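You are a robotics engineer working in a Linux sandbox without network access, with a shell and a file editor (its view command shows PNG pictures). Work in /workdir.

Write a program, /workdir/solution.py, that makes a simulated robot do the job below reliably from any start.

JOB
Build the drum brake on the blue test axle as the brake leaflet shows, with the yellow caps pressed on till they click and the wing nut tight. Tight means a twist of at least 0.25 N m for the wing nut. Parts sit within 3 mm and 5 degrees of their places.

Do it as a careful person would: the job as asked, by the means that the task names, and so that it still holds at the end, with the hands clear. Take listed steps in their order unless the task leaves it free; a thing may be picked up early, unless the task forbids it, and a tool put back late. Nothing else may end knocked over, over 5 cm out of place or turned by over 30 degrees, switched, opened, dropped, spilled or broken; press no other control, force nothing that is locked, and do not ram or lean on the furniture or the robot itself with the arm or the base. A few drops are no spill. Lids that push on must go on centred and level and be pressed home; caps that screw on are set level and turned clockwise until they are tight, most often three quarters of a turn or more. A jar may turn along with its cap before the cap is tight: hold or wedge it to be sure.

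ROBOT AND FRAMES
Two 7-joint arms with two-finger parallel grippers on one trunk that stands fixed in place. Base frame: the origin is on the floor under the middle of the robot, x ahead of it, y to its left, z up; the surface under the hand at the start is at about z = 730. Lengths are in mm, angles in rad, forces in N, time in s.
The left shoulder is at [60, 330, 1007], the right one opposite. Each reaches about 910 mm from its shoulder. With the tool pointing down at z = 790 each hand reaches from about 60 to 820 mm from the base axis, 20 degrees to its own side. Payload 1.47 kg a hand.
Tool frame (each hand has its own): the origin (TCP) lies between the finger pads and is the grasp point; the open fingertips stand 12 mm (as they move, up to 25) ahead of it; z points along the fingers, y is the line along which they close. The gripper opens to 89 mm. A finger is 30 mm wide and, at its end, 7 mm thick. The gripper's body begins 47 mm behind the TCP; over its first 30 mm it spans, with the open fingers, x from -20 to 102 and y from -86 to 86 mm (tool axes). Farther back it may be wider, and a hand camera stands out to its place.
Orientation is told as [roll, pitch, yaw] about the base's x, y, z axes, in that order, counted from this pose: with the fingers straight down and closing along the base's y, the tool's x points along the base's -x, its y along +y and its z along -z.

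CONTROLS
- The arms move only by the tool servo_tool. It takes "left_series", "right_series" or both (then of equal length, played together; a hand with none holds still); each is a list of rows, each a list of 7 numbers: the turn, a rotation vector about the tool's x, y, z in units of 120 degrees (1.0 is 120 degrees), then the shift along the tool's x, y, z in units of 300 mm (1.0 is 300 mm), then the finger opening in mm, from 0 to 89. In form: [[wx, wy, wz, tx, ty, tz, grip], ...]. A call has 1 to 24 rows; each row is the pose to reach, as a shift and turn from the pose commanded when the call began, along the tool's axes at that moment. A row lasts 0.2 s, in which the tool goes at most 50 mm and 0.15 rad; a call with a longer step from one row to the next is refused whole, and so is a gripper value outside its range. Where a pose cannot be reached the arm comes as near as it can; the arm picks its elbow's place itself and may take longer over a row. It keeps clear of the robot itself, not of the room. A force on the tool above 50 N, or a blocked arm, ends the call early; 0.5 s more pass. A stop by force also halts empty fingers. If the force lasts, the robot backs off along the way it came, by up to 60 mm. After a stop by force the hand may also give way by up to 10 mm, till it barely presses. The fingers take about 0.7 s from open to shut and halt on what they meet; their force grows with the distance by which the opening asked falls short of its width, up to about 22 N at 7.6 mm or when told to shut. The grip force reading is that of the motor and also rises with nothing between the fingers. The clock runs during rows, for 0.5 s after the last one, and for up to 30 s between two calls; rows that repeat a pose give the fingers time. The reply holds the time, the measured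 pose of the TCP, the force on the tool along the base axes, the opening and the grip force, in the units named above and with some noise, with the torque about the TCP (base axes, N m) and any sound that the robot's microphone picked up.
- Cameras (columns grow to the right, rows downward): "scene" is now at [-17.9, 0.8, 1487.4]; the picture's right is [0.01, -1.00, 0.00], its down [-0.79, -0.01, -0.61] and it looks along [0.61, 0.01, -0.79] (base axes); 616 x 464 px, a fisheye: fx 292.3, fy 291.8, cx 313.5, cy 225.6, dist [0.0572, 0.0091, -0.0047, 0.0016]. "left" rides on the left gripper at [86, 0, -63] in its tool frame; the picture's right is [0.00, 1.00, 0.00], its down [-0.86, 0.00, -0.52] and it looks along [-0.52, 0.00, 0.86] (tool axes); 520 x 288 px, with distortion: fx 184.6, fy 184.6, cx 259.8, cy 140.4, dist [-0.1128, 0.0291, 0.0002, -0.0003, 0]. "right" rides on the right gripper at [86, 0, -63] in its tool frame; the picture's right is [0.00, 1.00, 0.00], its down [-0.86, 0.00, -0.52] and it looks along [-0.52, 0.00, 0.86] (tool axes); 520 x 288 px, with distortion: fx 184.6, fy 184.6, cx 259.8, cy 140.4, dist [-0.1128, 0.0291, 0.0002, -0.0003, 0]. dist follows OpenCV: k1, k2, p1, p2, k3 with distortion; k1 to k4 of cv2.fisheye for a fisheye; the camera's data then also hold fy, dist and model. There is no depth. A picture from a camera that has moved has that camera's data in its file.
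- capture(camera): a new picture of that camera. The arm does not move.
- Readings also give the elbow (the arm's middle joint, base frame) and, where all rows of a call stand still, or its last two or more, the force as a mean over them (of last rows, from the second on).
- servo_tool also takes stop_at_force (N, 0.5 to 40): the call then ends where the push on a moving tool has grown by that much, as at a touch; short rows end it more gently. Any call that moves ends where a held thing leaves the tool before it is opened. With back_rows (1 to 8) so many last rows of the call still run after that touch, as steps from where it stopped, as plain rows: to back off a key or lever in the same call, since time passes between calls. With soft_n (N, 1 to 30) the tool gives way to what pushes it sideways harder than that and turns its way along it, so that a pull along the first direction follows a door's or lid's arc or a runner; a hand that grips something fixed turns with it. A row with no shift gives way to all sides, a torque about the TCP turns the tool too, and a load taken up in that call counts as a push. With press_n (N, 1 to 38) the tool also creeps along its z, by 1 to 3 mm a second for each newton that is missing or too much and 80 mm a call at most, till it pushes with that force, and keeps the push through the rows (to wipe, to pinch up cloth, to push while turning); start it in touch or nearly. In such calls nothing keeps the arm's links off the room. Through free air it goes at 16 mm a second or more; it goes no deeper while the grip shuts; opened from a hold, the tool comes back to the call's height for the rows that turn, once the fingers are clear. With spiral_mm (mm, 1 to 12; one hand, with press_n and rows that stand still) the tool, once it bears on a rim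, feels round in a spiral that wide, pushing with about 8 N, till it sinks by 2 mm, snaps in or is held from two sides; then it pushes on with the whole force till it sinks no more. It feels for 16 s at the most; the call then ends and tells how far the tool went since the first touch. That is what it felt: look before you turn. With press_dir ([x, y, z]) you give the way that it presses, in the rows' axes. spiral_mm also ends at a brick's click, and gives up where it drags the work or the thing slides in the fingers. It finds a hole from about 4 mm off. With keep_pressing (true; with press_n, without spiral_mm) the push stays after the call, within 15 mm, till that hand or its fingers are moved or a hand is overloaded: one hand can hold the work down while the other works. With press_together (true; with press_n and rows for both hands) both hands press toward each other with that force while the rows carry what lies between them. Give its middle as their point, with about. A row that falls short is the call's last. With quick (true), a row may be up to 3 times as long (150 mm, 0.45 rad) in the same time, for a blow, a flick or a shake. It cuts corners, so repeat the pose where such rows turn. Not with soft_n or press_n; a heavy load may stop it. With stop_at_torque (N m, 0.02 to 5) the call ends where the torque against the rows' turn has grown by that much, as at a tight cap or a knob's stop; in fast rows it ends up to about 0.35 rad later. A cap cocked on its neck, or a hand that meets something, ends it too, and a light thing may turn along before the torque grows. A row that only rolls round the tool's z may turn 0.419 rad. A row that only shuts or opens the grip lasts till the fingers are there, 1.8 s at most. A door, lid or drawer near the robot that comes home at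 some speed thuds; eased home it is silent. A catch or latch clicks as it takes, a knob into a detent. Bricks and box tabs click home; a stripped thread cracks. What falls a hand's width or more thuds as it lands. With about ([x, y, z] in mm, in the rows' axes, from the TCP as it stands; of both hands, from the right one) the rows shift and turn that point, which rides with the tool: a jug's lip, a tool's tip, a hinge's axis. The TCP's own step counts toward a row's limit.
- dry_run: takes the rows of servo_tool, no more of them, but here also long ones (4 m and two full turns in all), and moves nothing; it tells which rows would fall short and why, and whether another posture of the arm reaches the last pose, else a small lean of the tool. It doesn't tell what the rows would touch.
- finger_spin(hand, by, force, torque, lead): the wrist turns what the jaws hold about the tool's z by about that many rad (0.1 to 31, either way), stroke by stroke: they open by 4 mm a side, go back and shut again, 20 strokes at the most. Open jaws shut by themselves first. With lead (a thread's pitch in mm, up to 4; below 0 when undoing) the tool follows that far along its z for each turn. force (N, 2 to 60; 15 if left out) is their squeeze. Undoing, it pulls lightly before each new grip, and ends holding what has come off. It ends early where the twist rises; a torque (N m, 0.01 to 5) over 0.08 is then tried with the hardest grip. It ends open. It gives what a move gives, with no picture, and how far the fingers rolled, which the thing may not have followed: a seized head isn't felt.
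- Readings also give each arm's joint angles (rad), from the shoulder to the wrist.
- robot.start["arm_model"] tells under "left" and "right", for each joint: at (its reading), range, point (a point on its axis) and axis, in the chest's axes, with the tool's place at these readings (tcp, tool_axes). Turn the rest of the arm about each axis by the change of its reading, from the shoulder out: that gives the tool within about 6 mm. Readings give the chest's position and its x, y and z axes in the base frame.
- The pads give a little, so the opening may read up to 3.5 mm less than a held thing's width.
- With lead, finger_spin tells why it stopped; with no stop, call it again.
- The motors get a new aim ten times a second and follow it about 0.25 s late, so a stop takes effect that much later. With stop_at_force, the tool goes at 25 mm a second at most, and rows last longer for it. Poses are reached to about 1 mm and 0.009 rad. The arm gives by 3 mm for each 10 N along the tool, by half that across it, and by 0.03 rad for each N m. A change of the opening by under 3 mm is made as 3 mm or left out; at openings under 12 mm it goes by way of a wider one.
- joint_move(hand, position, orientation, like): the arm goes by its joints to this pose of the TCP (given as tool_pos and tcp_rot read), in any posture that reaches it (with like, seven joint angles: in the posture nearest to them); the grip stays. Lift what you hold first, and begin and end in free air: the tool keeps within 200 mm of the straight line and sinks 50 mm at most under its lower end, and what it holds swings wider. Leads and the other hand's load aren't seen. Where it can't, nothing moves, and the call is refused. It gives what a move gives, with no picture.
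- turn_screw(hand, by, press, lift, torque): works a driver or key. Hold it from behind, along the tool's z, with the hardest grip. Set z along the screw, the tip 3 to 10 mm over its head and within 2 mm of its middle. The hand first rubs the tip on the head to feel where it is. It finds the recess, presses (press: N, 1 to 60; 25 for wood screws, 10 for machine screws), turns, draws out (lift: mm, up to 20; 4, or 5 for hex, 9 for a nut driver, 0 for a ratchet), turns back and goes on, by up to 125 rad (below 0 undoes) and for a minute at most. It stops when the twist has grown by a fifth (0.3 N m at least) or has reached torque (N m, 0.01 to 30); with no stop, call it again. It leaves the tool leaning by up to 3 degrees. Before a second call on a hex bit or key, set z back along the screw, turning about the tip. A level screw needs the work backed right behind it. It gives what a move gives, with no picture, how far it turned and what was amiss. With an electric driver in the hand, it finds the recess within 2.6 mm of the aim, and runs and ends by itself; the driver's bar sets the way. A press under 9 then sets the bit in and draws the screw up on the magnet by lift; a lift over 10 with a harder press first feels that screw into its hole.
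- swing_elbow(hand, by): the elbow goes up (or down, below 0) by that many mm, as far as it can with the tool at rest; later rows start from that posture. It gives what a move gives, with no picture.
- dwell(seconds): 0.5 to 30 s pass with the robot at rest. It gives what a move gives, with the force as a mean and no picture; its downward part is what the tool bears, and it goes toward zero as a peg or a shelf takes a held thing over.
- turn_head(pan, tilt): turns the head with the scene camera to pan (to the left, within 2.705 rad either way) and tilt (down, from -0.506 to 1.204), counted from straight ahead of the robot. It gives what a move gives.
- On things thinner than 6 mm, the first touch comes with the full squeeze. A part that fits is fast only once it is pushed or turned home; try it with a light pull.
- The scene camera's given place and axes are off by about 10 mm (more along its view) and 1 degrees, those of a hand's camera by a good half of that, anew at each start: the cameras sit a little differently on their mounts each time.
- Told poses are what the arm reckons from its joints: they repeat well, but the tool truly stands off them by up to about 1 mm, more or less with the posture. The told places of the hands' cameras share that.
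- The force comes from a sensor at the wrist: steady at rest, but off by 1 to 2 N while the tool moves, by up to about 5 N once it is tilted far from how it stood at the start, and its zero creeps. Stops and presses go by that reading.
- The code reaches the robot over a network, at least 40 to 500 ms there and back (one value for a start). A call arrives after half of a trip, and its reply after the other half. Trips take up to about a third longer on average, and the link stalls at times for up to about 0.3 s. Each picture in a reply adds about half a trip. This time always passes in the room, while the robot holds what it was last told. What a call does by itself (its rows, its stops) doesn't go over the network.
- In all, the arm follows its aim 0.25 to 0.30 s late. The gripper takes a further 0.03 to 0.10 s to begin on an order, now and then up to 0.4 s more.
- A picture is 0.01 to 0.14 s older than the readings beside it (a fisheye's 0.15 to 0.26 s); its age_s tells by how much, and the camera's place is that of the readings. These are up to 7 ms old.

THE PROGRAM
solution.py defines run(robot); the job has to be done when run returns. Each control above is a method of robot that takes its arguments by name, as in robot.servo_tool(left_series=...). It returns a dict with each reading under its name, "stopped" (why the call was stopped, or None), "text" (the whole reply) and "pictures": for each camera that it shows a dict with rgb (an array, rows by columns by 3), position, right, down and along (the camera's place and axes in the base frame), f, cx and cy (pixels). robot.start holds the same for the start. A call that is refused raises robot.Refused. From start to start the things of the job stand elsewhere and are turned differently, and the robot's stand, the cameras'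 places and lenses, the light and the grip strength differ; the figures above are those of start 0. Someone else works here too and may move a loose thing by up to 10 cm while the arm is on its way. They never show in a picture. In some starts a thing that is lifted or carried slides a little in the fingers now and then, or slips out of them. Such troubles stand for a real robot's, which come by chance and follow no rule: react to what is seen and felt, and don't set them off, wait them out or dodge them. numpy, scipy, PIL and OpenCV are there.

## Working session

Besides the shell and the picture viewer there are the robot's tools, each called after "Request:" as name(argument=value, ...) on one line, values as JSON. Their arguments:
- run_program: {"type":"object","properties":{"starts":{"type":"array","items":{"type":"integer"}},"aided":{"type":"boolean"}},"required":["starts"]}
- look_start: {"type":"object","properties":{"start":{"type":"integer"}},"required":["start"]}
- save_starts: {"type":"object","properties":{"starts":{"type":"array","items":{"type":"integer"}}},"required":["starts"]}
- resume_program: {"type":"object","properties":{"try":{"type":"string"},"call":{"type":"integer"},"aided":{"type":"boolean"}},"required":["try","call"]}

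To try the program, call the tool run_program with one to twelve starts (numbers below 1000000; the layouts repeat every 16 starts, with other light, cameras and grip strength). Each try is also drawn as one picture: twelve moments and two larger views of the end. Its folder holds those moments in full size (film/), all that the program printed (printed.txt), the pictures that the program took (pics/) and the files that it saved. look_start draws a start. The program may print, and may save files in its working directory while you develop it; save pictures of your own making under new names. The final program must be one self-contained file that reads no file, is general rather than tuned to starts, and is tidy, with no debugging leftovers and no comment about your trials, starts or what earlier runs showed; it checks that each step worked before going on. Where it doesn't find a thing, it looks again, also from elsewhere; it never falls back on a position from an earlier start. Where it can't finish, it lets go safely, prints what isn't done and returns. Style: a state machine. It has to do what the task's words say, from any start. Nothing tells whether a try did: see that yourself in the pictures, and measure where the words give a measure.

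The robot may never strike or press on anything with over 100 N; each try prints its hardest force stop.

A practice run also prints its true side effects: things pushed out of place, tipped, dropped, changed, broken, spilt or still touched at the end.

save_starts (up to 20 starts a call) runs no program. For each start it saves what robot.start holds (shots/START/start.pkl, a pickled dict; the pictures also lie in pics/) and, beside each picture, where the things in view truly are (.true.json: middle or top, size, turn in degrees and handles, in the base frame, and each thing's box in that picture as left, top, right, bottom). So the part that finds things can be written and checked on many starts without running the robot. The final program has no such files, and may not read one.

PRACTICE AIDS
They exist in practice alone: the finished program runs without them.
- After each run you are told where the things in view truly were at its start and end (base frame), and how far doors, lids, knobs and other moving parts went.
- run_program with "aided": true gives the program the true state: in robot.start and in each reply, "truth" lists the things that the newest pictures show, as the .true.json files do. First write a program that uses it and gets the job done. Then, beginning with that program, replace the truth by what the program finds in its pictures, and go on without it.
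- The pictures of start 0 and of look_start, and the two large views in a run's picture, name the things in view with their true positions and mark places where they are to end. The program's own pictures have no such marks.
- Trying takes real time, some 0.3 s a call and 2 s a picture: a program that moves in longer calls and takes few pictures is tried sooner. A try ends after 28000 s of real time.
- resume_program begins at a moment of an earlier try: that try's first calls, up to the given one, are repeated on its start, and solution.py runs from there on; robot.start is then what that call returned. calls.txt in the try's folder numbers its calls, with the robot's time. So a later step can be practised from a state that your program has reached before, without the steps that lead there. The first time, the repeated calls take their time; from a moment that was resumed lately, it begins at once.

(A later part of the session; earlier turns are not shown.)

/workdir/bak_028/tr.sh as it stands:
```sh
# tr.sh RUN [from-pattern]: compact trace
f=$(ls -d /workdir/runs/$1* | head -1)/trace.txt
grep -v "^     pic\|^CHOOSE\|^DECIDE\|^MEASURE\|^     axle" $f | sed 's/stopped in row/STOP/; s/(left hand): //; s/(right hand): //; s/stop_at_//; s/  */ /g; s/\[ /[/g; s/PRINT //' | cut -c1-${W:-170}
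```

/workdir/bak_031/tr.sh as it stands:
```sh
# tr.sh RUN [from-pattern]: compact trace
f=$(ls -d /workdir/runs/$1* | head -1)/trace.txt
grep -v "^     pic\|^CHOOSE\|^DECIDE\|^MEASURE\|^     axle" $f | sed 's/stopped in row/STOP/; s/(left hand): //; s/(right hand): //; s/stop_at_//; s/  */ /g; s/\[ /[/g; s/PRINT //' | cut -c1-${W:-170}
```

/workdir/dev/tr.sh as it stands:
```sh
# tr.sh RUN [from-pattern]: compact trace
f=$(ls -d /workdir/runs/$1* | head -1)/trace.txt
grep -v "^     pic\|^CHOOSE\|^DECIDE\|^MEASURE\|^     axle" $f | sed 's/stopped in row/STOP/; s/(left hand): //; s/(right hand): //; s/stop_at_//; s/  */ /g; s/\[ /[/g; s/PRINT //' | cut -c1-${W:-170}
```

```bash
cd /workdir/dev && W=230 sh tr.sh 034_start291 | grep -v "^ cloud" | grep -n "" | grep -B14 -A10 "PRINT\|pick: \|insert: \|recover: " | grep -v "check held\|EXTRACT" | cut -c1-230 | head -150
```

```text
13: #138 {} 12 [4.4 -112. 36.8] F [0. 0.4 0.3] M [-60. 10. -10.] w 14.8 
15: #140 {} 2 [4.5 -111.8 36.9] F [0. 0.4 0.4] M [-60. 0. 0.] w 14.8 
16: #141 {'force': 5} 3 [4.4 -111.8 32.1] F [-0.1 -0.2 -0.5] M [20. -10. 0.] w 14.8 
17: #142 {'force': 3.5} 8 [4.6 -111.8 27.9] F [0. 0.2 0.2] M [-30. 20. 0.] w 14.8 STOP 7 the force 
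18: #143 {} 1 [4.6 -111.7 27.9] F [0. 0.3 -0.1] M [-50. 30. 0.] w 14.8 
19: #144 {} 3 [4.4 -111.7 28.7] F [0.1 -0.1 -0.6] M [20. 30. -10.] w 24.8 
20: #145 {} 1 [4.3 -112. 32.5] F [0.1 -0.1 -0.5] M [30. 20. -20.] w 24.8 
21: #146 {} 1 [4.3 -111.1 52. ] F [0.5 0. -0.6] M [-10. 60. -10.] w 24.8 
22:INSPECT #146 t223 cpu75 spring 
23: near spring score 2781 match 0.77 moved 0.4 [466.6 86.1 742.6][0. -0. 155.]
24: plan left cost 1.23 w 9.4 open 23.4 19.4 fall 0.0 tool [-14. 0. 21.3][0. 0. 0.] goal [426.8 239.7 734.6][0. 0. -175.]
25:PICK #158 t247 cpu79 spring [1.8 0.99 -1.47]
26: #177 {'force': 4} 5 [18.6 66.9 35.1] F [0.2 0. 0.5] M [-10. -10. 0.] w 23.6 STOP 5 the force 
27: pick: the fingers met something
28:RECOVER #177 t276 cpu80 spring [1.52 0.72 -1.03]
29: joint_move 182 left None [-0.412, -0.771, 0.009, 2.527, 0.012, 1.386, -2.33] [-92.0, 262.9, 1254.0] [300.4, 430.3, 1019.7] [0.5, -0.3, 0.1] 
30:AUDIT #182 t288 cpu80 spring 
31:INSPECT #182 t288 cpu80 spring 
32: near spring score 2699 match 0.75 moved 4.0 [467.8 86.7 744.7][0. -0. 154.8]
33: plan right cost 1.54 w 9.4 open 23.4 19.4 fall 0.0 tool [-14. 0. 21.3][0. 0. 0.] goal [426.8 239.7 734.6][0. 0. 154.8]
34:PICK #191 t304 cpu83 spring [0.27 0.24 0.29]
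35: held w 10.0 grasp err [-0.23 0.04 -0.48 0. 0. 0. ]
37:SET_DOWN #216 t347 cpu83 spring 
--
184: plan right cost 1.84 w 79 open 89.0 89.0 fall 10.5 tool [0. 0. 12.3][0. 0. -90.] goal None
185: joint_move 566 left None [-0.408, -0.775, 0.01, 2.529, 0.007, 1.384, -2.321] [-93.1, 262.9, 1253.0] [300.4, 429.8, 1020.2] [-0.1, -0.9, 0.0] 
186: dry: right hand would fall short: row 2 (row 2: joint 1 at its end (1 is at the shoulder); short by 27.0 mm and 0.0 rad; another posture of the arm reaches the last pose)
187: dry: right hand would fall short: row 2, 3, 4 (row 2: joint 1 at its end (1 is at the shoulder); short by 5.0 mm and 0.0 rad; another posture of the arm reaches the last pose)
188: posts [array([33.58, 22.62]), array([-33.84, 22.62])]
189:PICK #578 t921 cpu110 spring [3.01 -1.01 -1.76]
190: dry: right hand would fall short: row 3, 4, 5, 6, 7 (row 3: joint 1 at its end (1 is at the shoulder); short by 32.0 mm and 0.0 rad; another posture of the arm reaches the last pose)
191: dry: right hand would fall short: row 3, 4, 5, 6, 7 (row 3: joint 1 at its end (1 is at the shoulder); short by 31.0 mm and 0.0 rad; another posture of the arm reaches the last pose)
192: dry: right hand would fall short: row 2, 3, 4, 5, 6 (row 2: joint 1 at its end (1 is at the shoulder); short by 17.0 mm and 0.0 rad; another posture of the arm reaches the last pose)
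193: dry: right hand would fall short: row 2, 3, 4, 5, 6, 7 (row 2: joint 1 at its end (1 is at the shoulder); short by 21.0 mm and 0.0 rad; another posture of the arm reaches the last pose)
194: dry: right hand would fall short: row 2, 3, 4, 5, 6 (row 2: joint 1 at its end (1 is at the shoulder); short by 17.0 mm and 0.0 rad; another posture of the arm reaches the last pose)
195: dry: right hand would fall short: row 2, 3, 4, 5, 6 (row 2: joint 1 at its end (1 is at the shoulder); short by 17.0 mm and 0.0 rad; another posture of the arm reaches the last pose)
196: dry: right hand would fall short: row 2, 3, 4, 5, 6 (row 2: joint 1 at its end (1 is at the shoulder); short by 17.0 mm and 0.0 rad; another posture of the arm reaches the last pose)
197: dry: right hand would fall short: row 2, 3, 4, 5, 6 (row 2: joint 1 at its end (1 is at the shoulder); short by 17.0 mm and 0.0 rad; another posture of the arm reaches the last pose)
198: pick: out of reach
199:RECOVER #586 t921 cpu111 spring [3.01 -1.01 -1.76]
200:AUDIT #590 t933 cpu111 spring 
201: near cam score 107 match 0.63 moved 0.6 [369.8 100.2 745.7][-0. 0. -90.3]
202: check audit cam 0.6385518906287234 492.514029337319 0.6263354233017026
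203: near spring score 1298 match 0.63 moved 1.4 [390.4 99.7 781.5][-0. 0. -90.]
204: check audit spring 0.5341601946783247 1456.4852714053216 0.6268031504732193
205:INSPECT #602 t950 cpu123 spring 
206: near spring score 2924 match 0.78 moved 2.3 [559.5 119.8 736.6][0. -0. 90.8]
207: plan left cost 1.26 w 9.4 open 23.4 19.4 fall 0.0 tool [-14. 0. 21.3][0. 0. 0.] goal [534.8 183.7 734.6][0. 0. 90.8]
208:PICK #611 t977 cpu126 spring [-0.54 0.81 1.12]
--
426: #1155 {} 2 [0.6 0.2 132.4] F [-0.3 0. -0.1] M [0. -30. 0.] w 29.9 
427: #1156 {} 2 [-0.7 0. 132.1] F [-0.1 0.4 -0.2] M [-50. 0. 0.] w 29.9 
428: #1157 {} 2 [-0.7 -0.1 132.2] F [0. 0.4 -0.3] M [-40. 0. 0.] w 29.9 
429: #1158 {} 2 [0.4 -0.1 133.2] F [0.1 0.3 -0.4] M [-40. 30. 10.] w 29.9 
430: #1159 {'force': 3.5} 9 [-0.1 0.3 131.9] F [-0.1 -0.2 0.7] M [40. 0. -20.] w 29.9 STOP 5 the force 
431: #1160 {'press_n': 8, 'spiral_mm': 4} 3 [-2. 0.7 125.7] F [-1.1 -0.7 1.3] M [40. -100. 0.] w 29.2 STOP 3 it sank a ): it sank and bears again, or is held from two sides; the commanded pose is now the measured one
432: #1161 {'force': 7} 3 [-2. 0.7 125.7] F [-0.5 -0.2 0.6] M [40. -90. -10.] w 29.2 STOP 3 the force 
433: #1162 {} 1 [-2.1 0.6 127.9] F [0. 0.3 0.3] M [30. -50. -10.] w 29.2 
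434: #1163 {'force': 7} 4 [-2. 0.7 125.7] F [-0.1 -0.1 0.6] M [10. -40. 0.] w 29.2 STOP 3 the force 
435: #1164 {} 1 [-2.2 0.6 127.8] F [0. 0.2 0. ] M [10. -20. -10.] w 29.2 
436: #1165 {'force': 7} 4 [-2.1 0.6 125.7] F [-0.2 -0.3 0.9] M [0. -20. 0.] w 29.2 STOP 3 the force 
437: #1166 {} 1 [-1.9 0.9 127.9] F [0. 0.3 0.1] M [20. -40. -10.] w 29.2 
438: #1167 {'force': 7} 4 [-2. 0.7 125.6] F [-0.4 -0.4 0.5] M [40. -60. -10.] w 29.2 STOP 4 the force 
439: #1168 {} 1 [-2.1 0.8 127.9] F [0. 0.1 0.2] M [60. -30. -20.] w 29.2 
440: insert: the part sticks
441:RECOVER #1168 t1804 cpu177 washer [3.03 -1.01 -1.77]
442: dry: right hand would fall short: row 1, 2, 3, 4, 5, 6, 7, 8, 9, 10 (row 1: joint 1 at its end (1 is at the shoulder); short by 7.0 mm and 0.035 rad; another posture of the arm reaches the last pose)
443: dry: right hand would fall short: row 1, 2, 3, 4, 5, 6, 7, 8, 9, 10, 11 (row 1: joint 1 at its end (1 is at the shoulder); short by 5.0 mm and 0.017 rad; another posture of the arm reaches the last pose)
444: recover: out of reach
445:RECOVER #1171 t1805 cpu177 washer [3.03 -0.99 -1.75]
446: dry: right hand would fall short: row 2, 3, 4, 5, 6, 7, 8, 9, 10, 11, 12 (row 2: joint 1 at its end (1 is at the shoulder); short by 9.0 mm and 0.087 rad; another posture of the arm reaches the last pose)
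447: dry: right hand would fall short: row 2, 3, 4, 5, 6, 7, 8, 9, 10, 11, 12 (row 2: joint 1 at its end (1 is at the shoulder); short by 7.0 mm and 0.07 rad; another posture of the arm reaches the last pose)
448: recover: out of reach
449:RECOVER #1174 t1807 cpu177 washer [3.03 -0.99 -1.75]
450: dry: right hand would fall short: row 3, 4, 5, 6, 7, 8, 9, 10, 11, 12 (row 3: joint 1 at its end (1 is at the shoulder); short by 19.0 mm and 0.244 rad; another posture of the arm reaches the last pose)
451: dry: right hand would fall short: row 3, 4, 5, 6, 7, 8, 9, 10, 11, 12 (row 3: joint 1 at its end (1 is at the shoulder); short by 17.0 mm and 0.244 rad; another posture of the arm reaches the last pose)
452: recover: out of reach
453:RECOVER #1177 t1809 cpu177 washer [3.03 -0.99 -1.75]
454: dry: right hand would fall short: row 5, 6, 7, 8, 9, 10, 11 (row 5: joint 1 at its end (1 is at the shoulder); short by 21.0 mm and 0.052 rad; another posture of the arm reaches the last pose)
455: dry: right hand would fall short: row 3, 4, 5, 6, 7, 8, 9, 10, 11 (row 3: joint 1 at its end (1 is at the shoulder); short by 9.0 mm and 0.017 rad; another posture of the arm reaches the last pose)
456: recover: out of reach
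457:RECOVER #1180 t1811 cpu178 washer [3.03 -0.99 -1.75]
458: dry: right hand would fall short: row 7, 8, 9, 10, 11, 12 (row 7: joint 1 at its end (1 is at the shoulder); short by 15.0 mm and 0.122 rad; another posture of the arm reaches the last pose)
459: dry: right hand would fall short: row 4, 5, 6, 7, 8, 9, 10, 11, 12 (row 4: joint 1 at its end (1 is at the shoulder); short by 9.0 mm and 0.035 rad; another posture of the arm reaches the last pose)
460: recover: out of reach
461:RECOVER #1183 t1812 cpu178 washer [3.03 -0.99 -1.75]
462: dry: right hand would fall short: row 4, 5, 6, 7, 8, 9, 10, 11, 12 (row 4: joint 1 at its end (1 is at the shoulder); short by 14.0 mm and 0.122 rad; another posture of the arm reaches the last pose)
463: dry: right hand would fall short: row 6, 7, 8, 9, 10, 11, 12 (row 6: joint 1 at its end (1 is at the shoulder); short by 7.0 mm and 0.07 rad; another posture of the arm reaches the last pose)
464: recover: out of reach
465:RECOVER #1186 t1814 cpu178 washer [3.03 -0.99 -1.75]
466: dry: right hand would fall short: row 5, 6, 7, 8, 9, 10, 11, 12 (row 5: joint 1 at its end (1 is at the shoulder); short by 19.0 mm and 0.192 rad; another posture of the arm reaches the last pose)
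467: dry: right hand would fall short: row 8, 9, 10, 11, 12 (row 8: joint 1 at its end (1 is at the shoulder); short by 8.0 mm and 0.105 rad; another posture of the arm reaches the last pose)
468: recover: out of reach
469:RECOVER #1189 t1816 cpu178 washer [3.03 -0.99 -1.75]
471: #1195 {'force': 5} 5 [47.8 -112.3 28.1] F [-0.3 0.2 0.7] M [-50. -20. 0.] w 29.2 STOP 5 the force 
472:AUDIT #1201 t1836 cpu179 washer 
473:INSPECT #1201 t1836 cpu179 washer 
474: near washer score 2455 match 0.80 moved 6.0 [295.9 52.7 730.1][-0. 0. -0.]
475: plan left cost 1.44 w 29.6 open 43.6 39.6 fall 0.0 tool [0. 0. 25.1][0. 0. -0.] goal None
476:PICK #1222 t1870 cpu183 washer [0.71 -0.01 -0.11]
477: #1239 {'force': 4} 6 [47.1 -114.4 26.1] F [-0.5 0. 1. ] M [50. -50. 10.] w 44.0 STOP 6 the force 
478: pick: the fingers stopped at 18.0 mm
479:RECOVER #1240 t1891 cpu183 washer [0.8 0.12 0.06]
480:INSPECT #1244 t1899 cpu183 washer 
481: near washer score 2203 match 0.69 moved 4.8 [297.3 57.1 730.4][-0. 0. -0.]
482: plan left cost 1.34 w 29.6 open 43.6 39.6 fall 0.0 tool [0. 0. 25.1][0. 0. 15.] goal None
483:PICK #1265 t1932 cpu186 washer [0.19 -0.01 0.41]
484: #1282 {'force': 4} 6 [42.3 -113.3 24.6] F [0. 0.5 0.7] M [-60. 20. -10.] w 43.5 STOP 6 the force 
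485: held w 28.7 grasp err [0.12 -0.1 0.14 -0. 0. -0. ]
487:INSERT #1283 t1954 cpu186 washer 
488: #1285 {} 13 [0.2 -0.2 142.9] F [-0.1 0.5 0. ] M [-80. -20. 0.] w 28.7 
```

```bash
cd /workdir/dev && W=230 sh tr.sh 034_start299 | grep -v "^ cloud" | grep -n "" | grep -B7 -A3 "pick: \|insert: \|recover: \|seat: " | grep -v "check held\|EXTRACT" | cut -c1-210 | head -90; echo ======; W=230 sh tr.sh 034_start298 | grep -v "^ cloud" | grep -n "" | grep -B9 -A3 "pick: \|insert: \|recover: \|seat: " | grep -v "EXTRACT" | cut -c1-210 | head -70
```

```text
109: #381 {} 1 [-50.8 -0.7 82.9] F [-0.2 -0.4 0.5] M [50. -30. 0.] w 15.0 
110: #382 {} 1 [-50.6 -0.1 99.6] F [-0.4 -0.3 0. ] M [20. -60. 0.] w 15.0 
111:INSPECT #382 t574 cpu85 trailing shoe 
112: near trailing shoe score 1778 match 0.53 moved 9.4 [512. 98.6 757.9][1.7 -1.2 -89. ]
113: plan left cost 4.28 w 9.7 open 18.7 19.7 fall 0.0 tool [-50.1 -3.6 42.2][0. 33.7 -90. ] goal [407.1 256.7 738.4][-11.5 0. -58.9]
114:PICK #391 t590 cpu100 trailing shoe [1.05 0.23 -0.68]
115: #410 {'force': 4} 5 [-51.6 -3.9 73.5] F [0.6 -0.5 -3.6] M [-90. -30. -70.] w 18.9 STOP 3 the force 
116: pick: the fingers met something
117:RECOVER #410 t629 cpu100 trailing shoe [0.81 0.27 -0.52]
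118:AUDIT #414 t637 cpu100 trailing shoe 
119: near cam score 207 match 0.75 moved 1.7 [467.5 99. 744.5][-2.2 -0.9 -90.1]
--
131: plan right cost 4.15 w 9.7 open 23.7 19.7 fall 0.0 tool [-50.1 -3.6 42.2][0. -33.7 90. ] goal [409. 257.9 730. ][-0. 0. -58.8]
132:PICK #486 t785 cpu144 trailing shoe [2.37 -0.85 -1.69]
133:INSPECT #499 t814 cpu145 trailing shoe 
134: near trailing shoe score 2193 match 0.59 moved 0.8 [514.9 96.9 760.5][6.3 -2. -88.8]
135: plan left cost 3.86 w 9.7 open 18.7 19.7 fall 0.0 tool [-50.1 7.8 39.4][0. -33.7 -90. ] goal [410.8 259. 739.7][11.5 0. -58.8]
136:PICK #510 t834 cpu156 trailing shoe [2.36 -0.85 -1.69]
137: #527 {'force': 4} 5 [-48.9 7.1 74.1] F [-0.4 0.1 0.5] M [30. -20. -10.] w 18.5 STOP 4 the force 
138: pick: the fingers met something
139:RECOVER #527 t867 cpu156 trailing shoe [2.56 -1.37 -1.68]
140:AUDIT #531 t876 cpu156 trailing shoe 
141: near cam score 238 match 0.70 moved 1.7 [470.2 99.8 744.1][0. 0. 89.2]
142: check audit cam 0.6132843136446516 516.1874584702402 0.7028198933253232
143:INSPECT #543 t892 cpu164 trailing shoe 
144: near trailing shoe score 2392 match 0.59 moved 1.1 [514.9 96.7 761. ][5.8 -2.8 -88.8]
145: plan right cost 4.36 w 9.7 open 13.7 19.7 fall 0.1 tool [-50.1 -3.2 40.5][0. -22.5 90. ] goal None
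146:PICK #568 t946 cpu169 trailing shoe [0.82 0.42 0.05]
147: #585 {'force': 4} 5 [-49.4 -3. 73.7] F [0.1 -0.5 0.9] M [10. 30. 10.] w 13.6 STOP 5 the force 
148: pick: the fingers met something
149:RECOVER #585 t966 cpu170 trailing shoe [0.91 0.66 -0.02]
150:AUDIT #589 t975 cpu170 trailing shoe 
151: near cam score 193 match 0.65 moved 3.3 [469. 99. 741.9][-0.4 2.4 89.2]
152: check audit cam 0.6281124766750573 591.6799427703072 0.6531983740605465
153:INSPECT #601 t992 cpu177 trailing shoe 
154: near trailing shoe score 2597 match 0.61 moved 1.1 [514.9 97.4 761. ][6. -1.6 -89.2]
155: plan left cost 4.40 w 9.7 open 13.7 19.7 fall 0.2 tool [-50.1 -3.2 40.5][0. 22.5 -90. ] goal None
156:PICK #623 t1035 cpu183 trailing shoe [2.26 -0.92 -1.57]
157: #642 {'force': 4} 5 [-49.7 -4. 74.2] F [-0.1 0. 0.3] M [10. 0. 10.] w 13.6 STOP 4 the force 
158: pick: the fingers met something
159:RECOVER #642 t1058 cpu183 trailing shoe [2.14 -0.97 -1.7 ]
160:AUDIT #646 t1066 cpu183 trailing shoe 
161: near cam score 220 match 0.76 moved 2.0 [467.2 98.6 744.6][-2.6 -1.3 -89.1]
--
178: #703 {} 3 [-195.6 -136.9 42.2] F [0.1 -0.1 0.2] M [50. -50. 10.] w 19.2 
179: #704 {} 11 [-180.7 -160.7 70.2] F [0.3 0. 0.7] M [0. 10. 10.] w 19.6 
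180: #705 {} 1 [-180.8 -160.3 73. ] F [0.1 0.1 0.6] M [0. -10. 0.] w 19.6 
181:INSPECT #705 t1179 cpu202 trailing shoe 
182: near trailing shoe score 13178 match 0.84 moved 5.2 [409.4 254.9 729.5][-0. 0. -61.8]
183: plan left cost 0.93 w 9.7 open 23.7 15.7 fall 0.3 tool [-50.1 0. 39.9][0. 0. -90.] goal None
184:PICK #726 t1214 cpu207 trailing shoe [2.46 -0.94 -1.72]
185: pick: the fingers stopped at 0.0 mm
186:RECOVER #743 t1234 cpu207 trailing shoe [1.56 -0.89 -1.61]
187:AUDIT #747 t1242 cpu207 trailing shoe 
188: near cam score 313 match 0.73 moved 0.6 [469.1 99.2 744.9][-0. 0. -89.]
--
305: joint_move 1051 left None [-0.438, -0.768, 0.03, 2.525, 0.023, 1.388, -2.337] [-90.0, 258.0, 1253.9] [300.5, 430.0, 1019.8] [-0.6, 0.1, 0.1] 
306: near cap score 834 match 0.78 moved 0.8 [589.9 -241.8 739.7][-0. 0. 0.]
307: plan right cost 0.00 w 14.6 open 28.6 24.6 fall 0.0 tool [0. 0. 27.6][0. 0. -150.] goal None
308: dry: right hand would fall short: row 2, 3, 4 (row 2: joint 1 at its end (1 is at the shoulder); short by 25.0 mm and 0.0 rad; another posture of the arm reaches the last pose)
309: dry: right hand would fall short: row 2, 3, 4 (row 2: joint 1 at its end (1 is at the shoulder); short by 25.0 mm and 0.0 rad; another posture of the arm reaches the last pose)
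310: dry: right hand would fall short: row 2, 3, 4 (row 2: joint 1 at its end (1 is at the shoulder); short by 25.0 mm and 0.0 rad; another posture of the arm reaches the last pose)
311: dry: right hand would fall short: row 1 (row 1: joint 1 at its end (1 is at the shoulder); short by 15.0 mm and 0.0 rad; another posture of the arm reaches the last pose)
312: measure_seat: out of reach
313:RECOVER #1071 t1746 cpu240 cap [2.96 -0.91 -1.94]
314:INSPECT #1075 t1754 cpu240 cap 
315: near cap score 831 match 0.78 moved 0.5 [590.1 -241.6 739.6][-0. 0. 0.1]
316: plan right cost 0.15 w 14.6 open 28.6 24.6 fall 0.0 tool [0. 0. 27.6][0. 0. 60.] goal None
317: dry: right hand would fall short: row 9, 10, 11 (row 9: joint 1 at its end (1 is at the shoulder); short by 4.0 mm and 0.0 rad; another posture of the arm reaches the last pose)
318: dry: right hand would fall short: row 10, 11 (row 10: joint 1 at its end (1 is at the shoulder); short by 7.0 mm and 0.017 rad; another posture of the arm reaches the last pose)
319: dry: right hand would fall short: row 3, 4 (row 3: joint 1 at its end (1 is at the shoulder); short by 36.0 mm and 0.0 rad; another posture of the arm reaches the last pose)
320: dry: right hand would fall short: row 3 (row 3: joint 1 at its end (1 is at the shoulder); short by 35.0 mm and 0.0 rad; another posture of the arm reaches the last pose)
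321: dry: right hand would fall short: row 1 (row 1: joint 1 at its end (1 is at the shoulder); short by 42.0 mm and 0.0 rad; another posture of the arm reaches the last pose)
322: measure_seat: out of reach
323:RECOVER #1098 t1780 cpu243 cap [3.06 -1.34 -1.55]
324: dry: right hand would fall short: row 1 (row 1: joint 1 at its end (1 is at the shoulder); short by 4.0 mm and 0.0 rad; another posture of the arm reaches the last pose)
325: joint_move 1104 right None [-0.422, -0.773, 0.021, 2.527, 0.014, 1.389, -2.328] [-91.9, -260.1, 1253.0] [299.9, -429.6, 1020.5] [-0.4, 0.2, -0.1] 
======
67: #352 {} 1 [-186.8 -114.7 46.4] F [0. -0.1 0.5] M [10. 0. 0.] w 29.2 
68:INSPECT #352 t474 cpu159 cam 
69: dry: left hand would fall short: row 8, 9, 10, 11, 12 (row 8: joint 6, 7 at its end (1 is at the shoulder); short by 3.0 mm and 0.087 rad; another posture of the arm reaches the last pose)
70: dry: left hand would fall short: row 11, 12 (row 11: joint 6, 7 at its end (1 is at the shoulder); short by 3.0 mm and 0.052 rad; another posture of the arm reaches the last pose)
71: dry: left hand would fall short: row 10, 11, 12 (row 10: joint 6, 7 at its end (1 is at the shoulder); short by 5.0 mm and 0.157 rad; another posture of the arm reaches the last pose)
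72: dry: left hand would fall short: row 9, 10, 11, 12 (row 9: joint 6, 7 at its end (1 is at the shoulder); short by 5.0 mm and 0.122 rad; another posture of the arm reaches the last pose)
73: near cam score 1444 match 0.67 moved 2.1 [504.1 198.3 729.5][-0. 0. 12.8]
74: plan left cost 0.17 w 7.6 open 21.6 17.6 fall 0.0 tool [0. 0. 54.9][0. 0. -90.] goal None
75: dry: left hand would fall short: row 10, 11, 12 (row 10: joint 6, 7 at its end (1 is at the shoulder); short by 24.0 mm and 0.192 rad; another posture of the arm reaches the last pose)
76: measure_seat: it found no way there; nothing moved
77:RECOVER #368 t494 cpu161 cam [-0.16 -0.45 0.18]
78: joint_move 371 left None [-0.445, -0.775, 0.035, 2.527, 0.028, 1.388, -2.344] [-90.1, 256.1, 1253.0] [300.2, 430.0, 1020.6] [0.0, -0.1, 0.2] 
79:INSPECT #371 t500 cpu161 cam 
--
98: #423 {'press_n': 8, 'spiral_mm': 4} 3 [-0.7 -39.5 92.6] F [-9.3 -0.6 7.1] M [-10. 350. 40.] w 8.5 
99: #424 {'force': 7} 6 [-0.4 -39.8 92.6] F [-3.3 -1.4 1.1] M [-110. 150. -10.] w 8.5 STOP 3 the force 
100: #425 {} 1 [-0.1 -40.2 94.5] F [-2.7 -2.4 -0.9] M [-160. 170. -30.] w 8.5 
101: #426 {'force': 7} 6 [-0.4 -40. 92.8] F [-2.5 -2.1 0.2] M [-110. 170. -20.] w 8.5 STOP 3 the force 
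102: #427 {} 1 [1.1 -40.6 94.5] F [-2.8 -2.5 -1.2] M [-130. 220. -20.] w 8.5 
103: #428 {'force': 7} 6 [0.8 -40.4 92.9] F [-2.7 -2.1 -0.1] M [-150. 170. -20.] w 8.5 STOP 3 the force 
104: #429 {} 1 [0.7 -40.6 94.7] F [-2.5 -2.6 -0.9] M [-130. 200. -30.] w 8.5 
105: #430 {'force': 7} 6 [0.8 -40.4 93.1] F [-2.5 -2.3 0. ] M [-100. 160. -20.] w 8.5 STOP 3 the force 
106: #431 {} 1 [1.9 -41.9 94.6] F [-2.6 -2.5 -1. ] M [-140. 180. -30.] w 8.5 
107: insert: the part sticks
108:RECOVER #431 t606 cpu164 cam [-0.13 0.67 0.9 ]
109: check held cam [0.14 158.64] 0 [0.2 0.18 0.19 0.19 0.19] [0.06 0.11 1.36 0. -0.01 -0. ]
110: #438 {'force': 3.5} 8 [-122.6 -39.3 57.9] F [0. -0.2 0.5] M [40. 0. -10.] w 8.5 STOP 7 the force 
--
209: #682 {'force': 6} 7 [0.2 -54. 60.6] F [-0.1 0. 0.1] M [0. -10. 0.] w 88.7 
210: #683 {} 3 [-0. -54.1 60.8] F [-0.5 0.4 0.4] M [50. 10. 30.] w 74.8 
211: check pinch 74.8 [-0.5 0.4 0.4]
212: #684 {} 3 [-0. -53.2 60.7] F [0.1 0.1 0. ] M [-10. 20. 0.] w 88.7 
213: #685 {} 2 [0.3 -53.2 83.3] F [0. 0. -0.5] M [-10. 0. -10.] w 88.7 
214:INSPECT #685 t959 cpu182 spring 
215: near spring score 3149 match 0.84 moved 1.0 [490.8 -109.3 735. ][-0. 0. -57.7]
216: plan right cost 1.76 w 9.4 open 18.4 19.4 fall 0.0 tool [0. 0. 21.3][0. 0. 0.] goal [427.7 56.2 734.6][-0. 0. -27.7]
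217:PICK #694 t970 cpu187 spring [0.05 0.27 0.46]
218: pick: the fingers stopped at 0.0 mm
219:RECOVER #712 t996 cpu187 spring [-0.3 0.57 0.77]
220:INSPECT #716 t1002 cpu187 spring 
221: near spring score -2325 match 0.10 moved 0.6 [490.9 -109.2 734.1][-0. 0. -57.7]
--
272:INSPECT #844 t1161 cpu201 spring 
273: near spring score 1767 match 0.83 moved 0.9 [581.8 0.8 780.2][0. -0. 90.3]
274:CHECK #853 t1173 cpu203 spring 
275: check spring [-0.47 0.24 0.48 0. 0. 3.14]
276: spring fitted
277:INSPECT #853 t1173 cpu203 link 
278: near link score 1703 match 0.69 moved 0.5 [609.8 -209.6 747.4][0. -0. 89.8]
279: plan right cost 1.60 w 17 open 31 27 fall 2.9 tool [0. 0. 25.4][0. 0. 0.] goal None
280:PICK #872 t1196 cpu205 link [0.27 0.61 0.36]
281: pick: the fingers stopped at 0.0 mm
282:RECOVER #891 t1214 cpu206 link [-0.03 0.58 0.27]
283:INSPECT #896 t1225 cpu206 link 
284: near link score 1754 match 0.67 moved 1.6 [610.9 -209.1 748. ][0. -0. 90.3]
```

```bash
cd /workdir/dev && W=230 sh tr.sh 034_start291 | grep -v "^ cloud" | sed -n '405,432p'; W=230 sh tr.sh 034_start293 | grep -v "^ cloud" | grep -B6 -A5 "pick: "; sed -n 60,162p p20_parts.py
```

```text
 #1095 {'force': 7} 4 [-0.4 -0.7 107.5] F [0.5 -1.2 0. ] M [-40. 60. 0.] w 29.6 
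 #1096 {'force': 5} 5 [-0.4 -0.7 106.3] F [0.7 -1.3 0.1] M [50. 60. 0.] w 29.6 STOP 4 the force 
 #1097 {} 1 [-0.2 -0.6 107.1] F [-1. -1.2 -0.5] M [0. 40. 10.] w 29.6 
 #1098 {} 3 [-0.2 -0.7 107.1] F [0.3 -0.1 3.6] M [20. 40. 10.] w 40.0 
 #1099 {} 1 [0.1 -0.2 110.4] F [0.4 -0.3 3.3] M [50. 50. -20.] w 40.0 
 #1100 {} 2 [-0.4 0.4 146.9] F [-0.4 -0.1 3.2] M [10. -70. 0.] w 40.5 
INSPECT #1100 t1698 cpu172 drum 
 near drum score 20202 match 0.76 moved 1.8 [411.8 101.3 769.5][-0. -0. 53.9]
CHECK #1111 t1716 cpu173 drum 
 check drum [-0.97 0.2 0.77 -0. 0. 2.51]
 drum fitted
AUDIT #1111 t1716 cpu173 drum 
INSPECT #1111 t1716 cpu173 washer 
 near washer score 2048 match 0.76 moved 0.7 [443.5 -47.4 748.3][-0. 0. 14.5]
 plan right cost 0.33 w 29.6 open 43.6 39.6 fall 2.1 tool [0. 0. 22.4][0. 0. -165.] goal None
PICK #1133 t1755 cpu176 washer [3.05 -1.02 -1.79]
 held w 29.9 grasp err [-0.12 0.04 -0.28 0. 0. -0. ]
EXTRACT #1151 t1777 cpu176 washer 
INSERT #1151 t1777 cpu176 washer 
 #1153 {} 14 [-0.8 -0.1 138.6] F [-0.2 0.2 0. ] M [-30. -20. 0.] w 29.9 
 check held washer [0.57 228.13] 0 [0.63 0.27 0.29 0.72 0.62] [0.01 0.3 -0.23 -0. -0.03 0. ]
 #1155 {} 2 [0.6 0.2 132.4] F [-0.3 0. -0.1] M [0. -30. 0.] w 29.9 
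 #1156 {} 2 [-0.7 0. 132.1] F [-0.1 0.4 -0.2] M [-50. 0. 0.] w 29.9 
 #1157 {} 2 [-0.7 -0.1 132.2] F [0. 0.4 -0.3] M [-40. 0. 0.] w 29.9 
 #1158 {} 2 [0.4 -0.1 133.2] F [0.1 0.3 -0.4] M [-40. 30. 10.] w 29.9 
 #1159 {'force': 3.5} 9 [-0.1 0.3 131.9] F [-0.1 -0.2 0.7] M [40. 0. -20.] w 29.9 STOP 5 the force 
 #1160 {'press_n': 8, 'spiral_mm': 4} 3 [-2. 0.7 125.7] F [-1.1 -0.7 1.3] M [40. -100. 0.] w 29.2 STOP 3 it sank a ): it sank and bears again, or is held from two sides; the commanded pose is now the measured one
 #1161 {'force': 7} 3 [-2. 0.7 125.7] F [-0.5 -0.2 0.6] M [40. -90. -10.] w 29.2 STOP 3 the force 
 check spring [-0.33 0.09 0.58 -0. -0. -3.13]
 spring fitted
INSPECT #556 t726 cpu127 link 
 near link score 1714 match 0.71 moved 0.8 [513.6 -275.6 747.7][0. 0. 88.]
 plan right cost 1.61 w 17 open 31 27 fall 2.9 tool [0. 0. 25.4][0. 0. 0.] goal None
PICK #575 t748 cpu130 link [0.22 0.38 0.33]
 pick: the fingers stopped at 0.0 mm
RECOVER #592 t763 cpu130 link [-0.1 0.29 0.21]
INSPECT #597 t773 cpu130 link 
 near link score 1836 match 0.68 moved 3.6 [516.7 -275.8 747.9][0. 0. 87.5]
 plan right cost 1.62 w 43 open 57 53 fall 0.0 tool [0. 0. 24.][0. 0. 90.] goal None
PICK #616 t797 cpu134 link [0.72 0.43 -0.23]
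    'drum': Shape(rod('red', 62.1, 0, 38.8, 56.8), rod('red', 14.9, 33.3, 51.6, 6.5),
                  *[block('red', 13.5, 57.2, -5.5, 5.5, 33.3, 38.7, R=rz(rad(90 + 72 * k))) for k in range(5)], step=2.5),
    'washer': Shape(rod('brass', 14.8, 0, 2.5, 6.6), step=1.5),
    'nut': Shape(rod('steel', 11.4, 0, 10.9, 6.2), *[Slab('steel', WING, -2, 2, R=rz(a) @ rx(PI / 2)) for a in (0, PI)],
                 step=1.5),
}


def resting(down):
    """The turn that brings a direction of a thing straight down."""
    down = unit(np.array(down, float) + [1e-6, 0, 0])
    return turn(unit(np.cross(down, -UP)) * math.acos(np.clip(-down[2], -1, 1)))


class Kind:
    """What is known of a kind of part.

    It looks the same after 1/spins of a turn (0: any turn) and, with flips, upside down.  downs are its
    directions that may point down at rest.  A grip is a middle, the line of closing and the width;
    bites tell how far past that middle the fingertips may go, the best first.  Let go within the angle
    topple of upright, it falls onto its foot."""

    def __init__(self, name, spins, flips, downs, grips, bites, topple):
        self.topple = topple
        self.name, self.shape, self.spins, self.grips, self.bites = name, SHAPES[name], spins, grips, bites
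        self.tone = np.bincount(self.shape.skin[2]).argmax()
        self.rests = [resting(down) for down in downs]
        self.flips = [np.eye(3), rx(PI)][:1 + flips]
        self.twins = [rz(2 * PI * k / (spins or 24)) @ flip for flip in self.flips for k in range(spins or 24)]

    def about_middle(self, R):
        return pose(self.shape.middle - R @ self.shape.middle, R)

    def apart(self, A, B):
        """How far the points of the part lie apart at two poses, at most, if what looks alike counts as alike."""
        points = self.shape.creases[0][::7] - self.shape.middle
        shift = apply(A, self.shape.middle) - apply(B, self.shape.middle)
        turns = np.array(self.twins)
        if not self.spins:
            turns = np.array([flip @ rz(heading(M[:2, 0] + M[1::-1, 1] * [1, -1]))
                              for flip in self.flips for M in [(B[:3, :3] @ flip).T @ A[:3, :3]]])
        return float(np.linalg.norm(shift + points @ (A[:3, :3] - B[:3, :3] @ turns).swapaxes(1, 2), axis=2).max(1).min())

    def levelled(self, R):
        """The nearest turn at which the part stands on one of its ends."""
        return resting(R[:, 2] * -np.sign(R[2, 2] + 1e-9)) @ R

    def depth(self, R):
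        """How far the part reaches below its middle when turned by R."""
        return float(-((self.shape.points - self.shape.middle) @ R[2]).min())

    def headings(self, rest):
        """The turns about the vertical that make a resting part look different."""
        period = 2 * PI
        if abs(rest[2, 2]) > 0.99:
            period = period / self.spins if self.spins else 0.01
        return [rz(a) @ rest for a in np.linspace(0, period, math.ceil(period * self.shape.radius / 5.5), endpoint=False)]


def round_grips(z, width, step=15, first=0.0):
    return [((0, 0, z), rz(rad(a))[:, 0], width) for a in np.arange(first, 180, step)]


def shoe_grips(side):
    outward = [np.array([side * math.cos(a), math.sin(a), 0]) for a in np.radians([0, -28, 22, -54, 40])]
    return [*[(50.1 * out + z * UP, out, 9.7) for out in outward for z in (17, 1.2)], ((50 * side, 0, 10.85), (0, 0, 1), 21.7)]


UPRIGHT = (0, 0, -1)
KINDS = {kind.name: kind for kind in (
    Kind('plate', 1, False, [UPRIGHT, (0, -0.27, 0.96)], round_grips(12, 27.6, 45, 22.5), (5, 3), 0.6),
    Kind('cam', 2, False, [UPRIGHT, (0.95, 0, 0.3), (0, 1, 0)],
         [((0, 0, 36), (1, 0, 0), 7.6), ((0, 0, 36), (0, 1, 0), 19.4), ((0, 0, 29), (0, 1, 0), 19.4)], (6, 3), 0),
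    *[Kind(name, 1, False, [UPRIGHT, UP, (1, 0, 0), (-1, 0, 0)], shoe_grips(side), (2, 4), 1.2)
      for name, side in (('leading shoe', 1), ('trailing shoe', -1))],
    Kind('spring', 2, True, [UPRIGHT, (0, 0.55, -0.83), (0, -0.55, -0.83)],
         [((0, 0, 0), (1, 0, 0), 79), *[((x, 0, 0), rx(rad(a))[:, 1], 9.4) for x in (0, -14, 14) for a in range(-60, 61, 20)]],
         (3.6,), 0),
    Kind('link', 2, True, [UPRIGHT], [((0, 0, 1.35), (0, 1, 0), 17), ((0, 0, 1.35), (1, 0, 0), 43)], (3.6, 2.3, 1.05), 0.6),
    Kind('cap', 0, False, [UPRIGHT, (1, 0, 0), UP], round_grips(5.5, 14.6), (3, 1.5), 0.45),
    Kind('sleeve', 0, True, [UPRIGHT, (1, 0, 0)], [grip for z in (13.9, 20, 7.8) for grip in round_grips(z, 21.8, 20)], (2, 5), 0.4),
    Kind('drum', 5, False, [UPRIGHT, UP], round_grips(45, 29.8, 18), (5, 3.5), 0.6),
    Kind('washer', 0, True, [UPRIGHT], round_grips(1.25, 29.6), (3.6, 2.2, 0.95), 0.6),
    Kind('nut', 2, False, [UPRIGHT, (0, 0.84, 0.54), (0, 1, 0), UP],
         [*[((0, 0, 6), rz(rad(a))[:, 1], 22.8) for a in (0, -16, 16)], ((0, 0, 21), (1, 0, 0), 48.6)], (3, 1.5), 0.6))}

# The steps of the leaflet.  seat: where the part goes in the axle's frame; catches: the heights above
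# that at which it may catch on a pin; fall: from how high it may be let go; lean: how far the tool may lean.
Step = namedtuple('Step', 'name carrier seat catches fall lean')
STEPS = [Step('plate', 'axle', (0, 0, 30), (78, 16.3), 3, 0.3),
         Step('cam', 'plate', (0, -42, 15), (21.6,), 12, 1.0),
         Step('leading shoe', 'plate', (0, 0, 35), (28.4, 20.8), 4, 0.45),
         Step('trailing shoe', 'plate', (0, 0, 35), (28.4, 20.8), 4, 0.45),
         Step('spring', 'shoes', (0, -22, 50), (), 12, 0.01),
         Step('spring', 'shoes', (0, 22, 50), (), 12, 0.01),
         Step('link', 'plate', (0, 42, 57), (11.4,), 4, 0.25),
         Step('cap', 'plate', (13, 42, 60), (8.4,), 0, 0.45),
         Step('cap', 'plate', (-13, 42, 60), (8.4,), 0, 0.45),
         Step('sleeve', 'axle', (0, 0, 46), (62,), 25, 0.45),
         Step('drum', 'axle', (0, 0, 40), (34.7, 17), 4, 0.3),
         Step('washer', 'axle', (0, 0, 92), (16,), 8, 0.45),
         Step('nut', 'axle', (0, 0, 94.5), (13.5,), 0, 0.01)]
THREAD, PITCH = 10.5, 1.8
```

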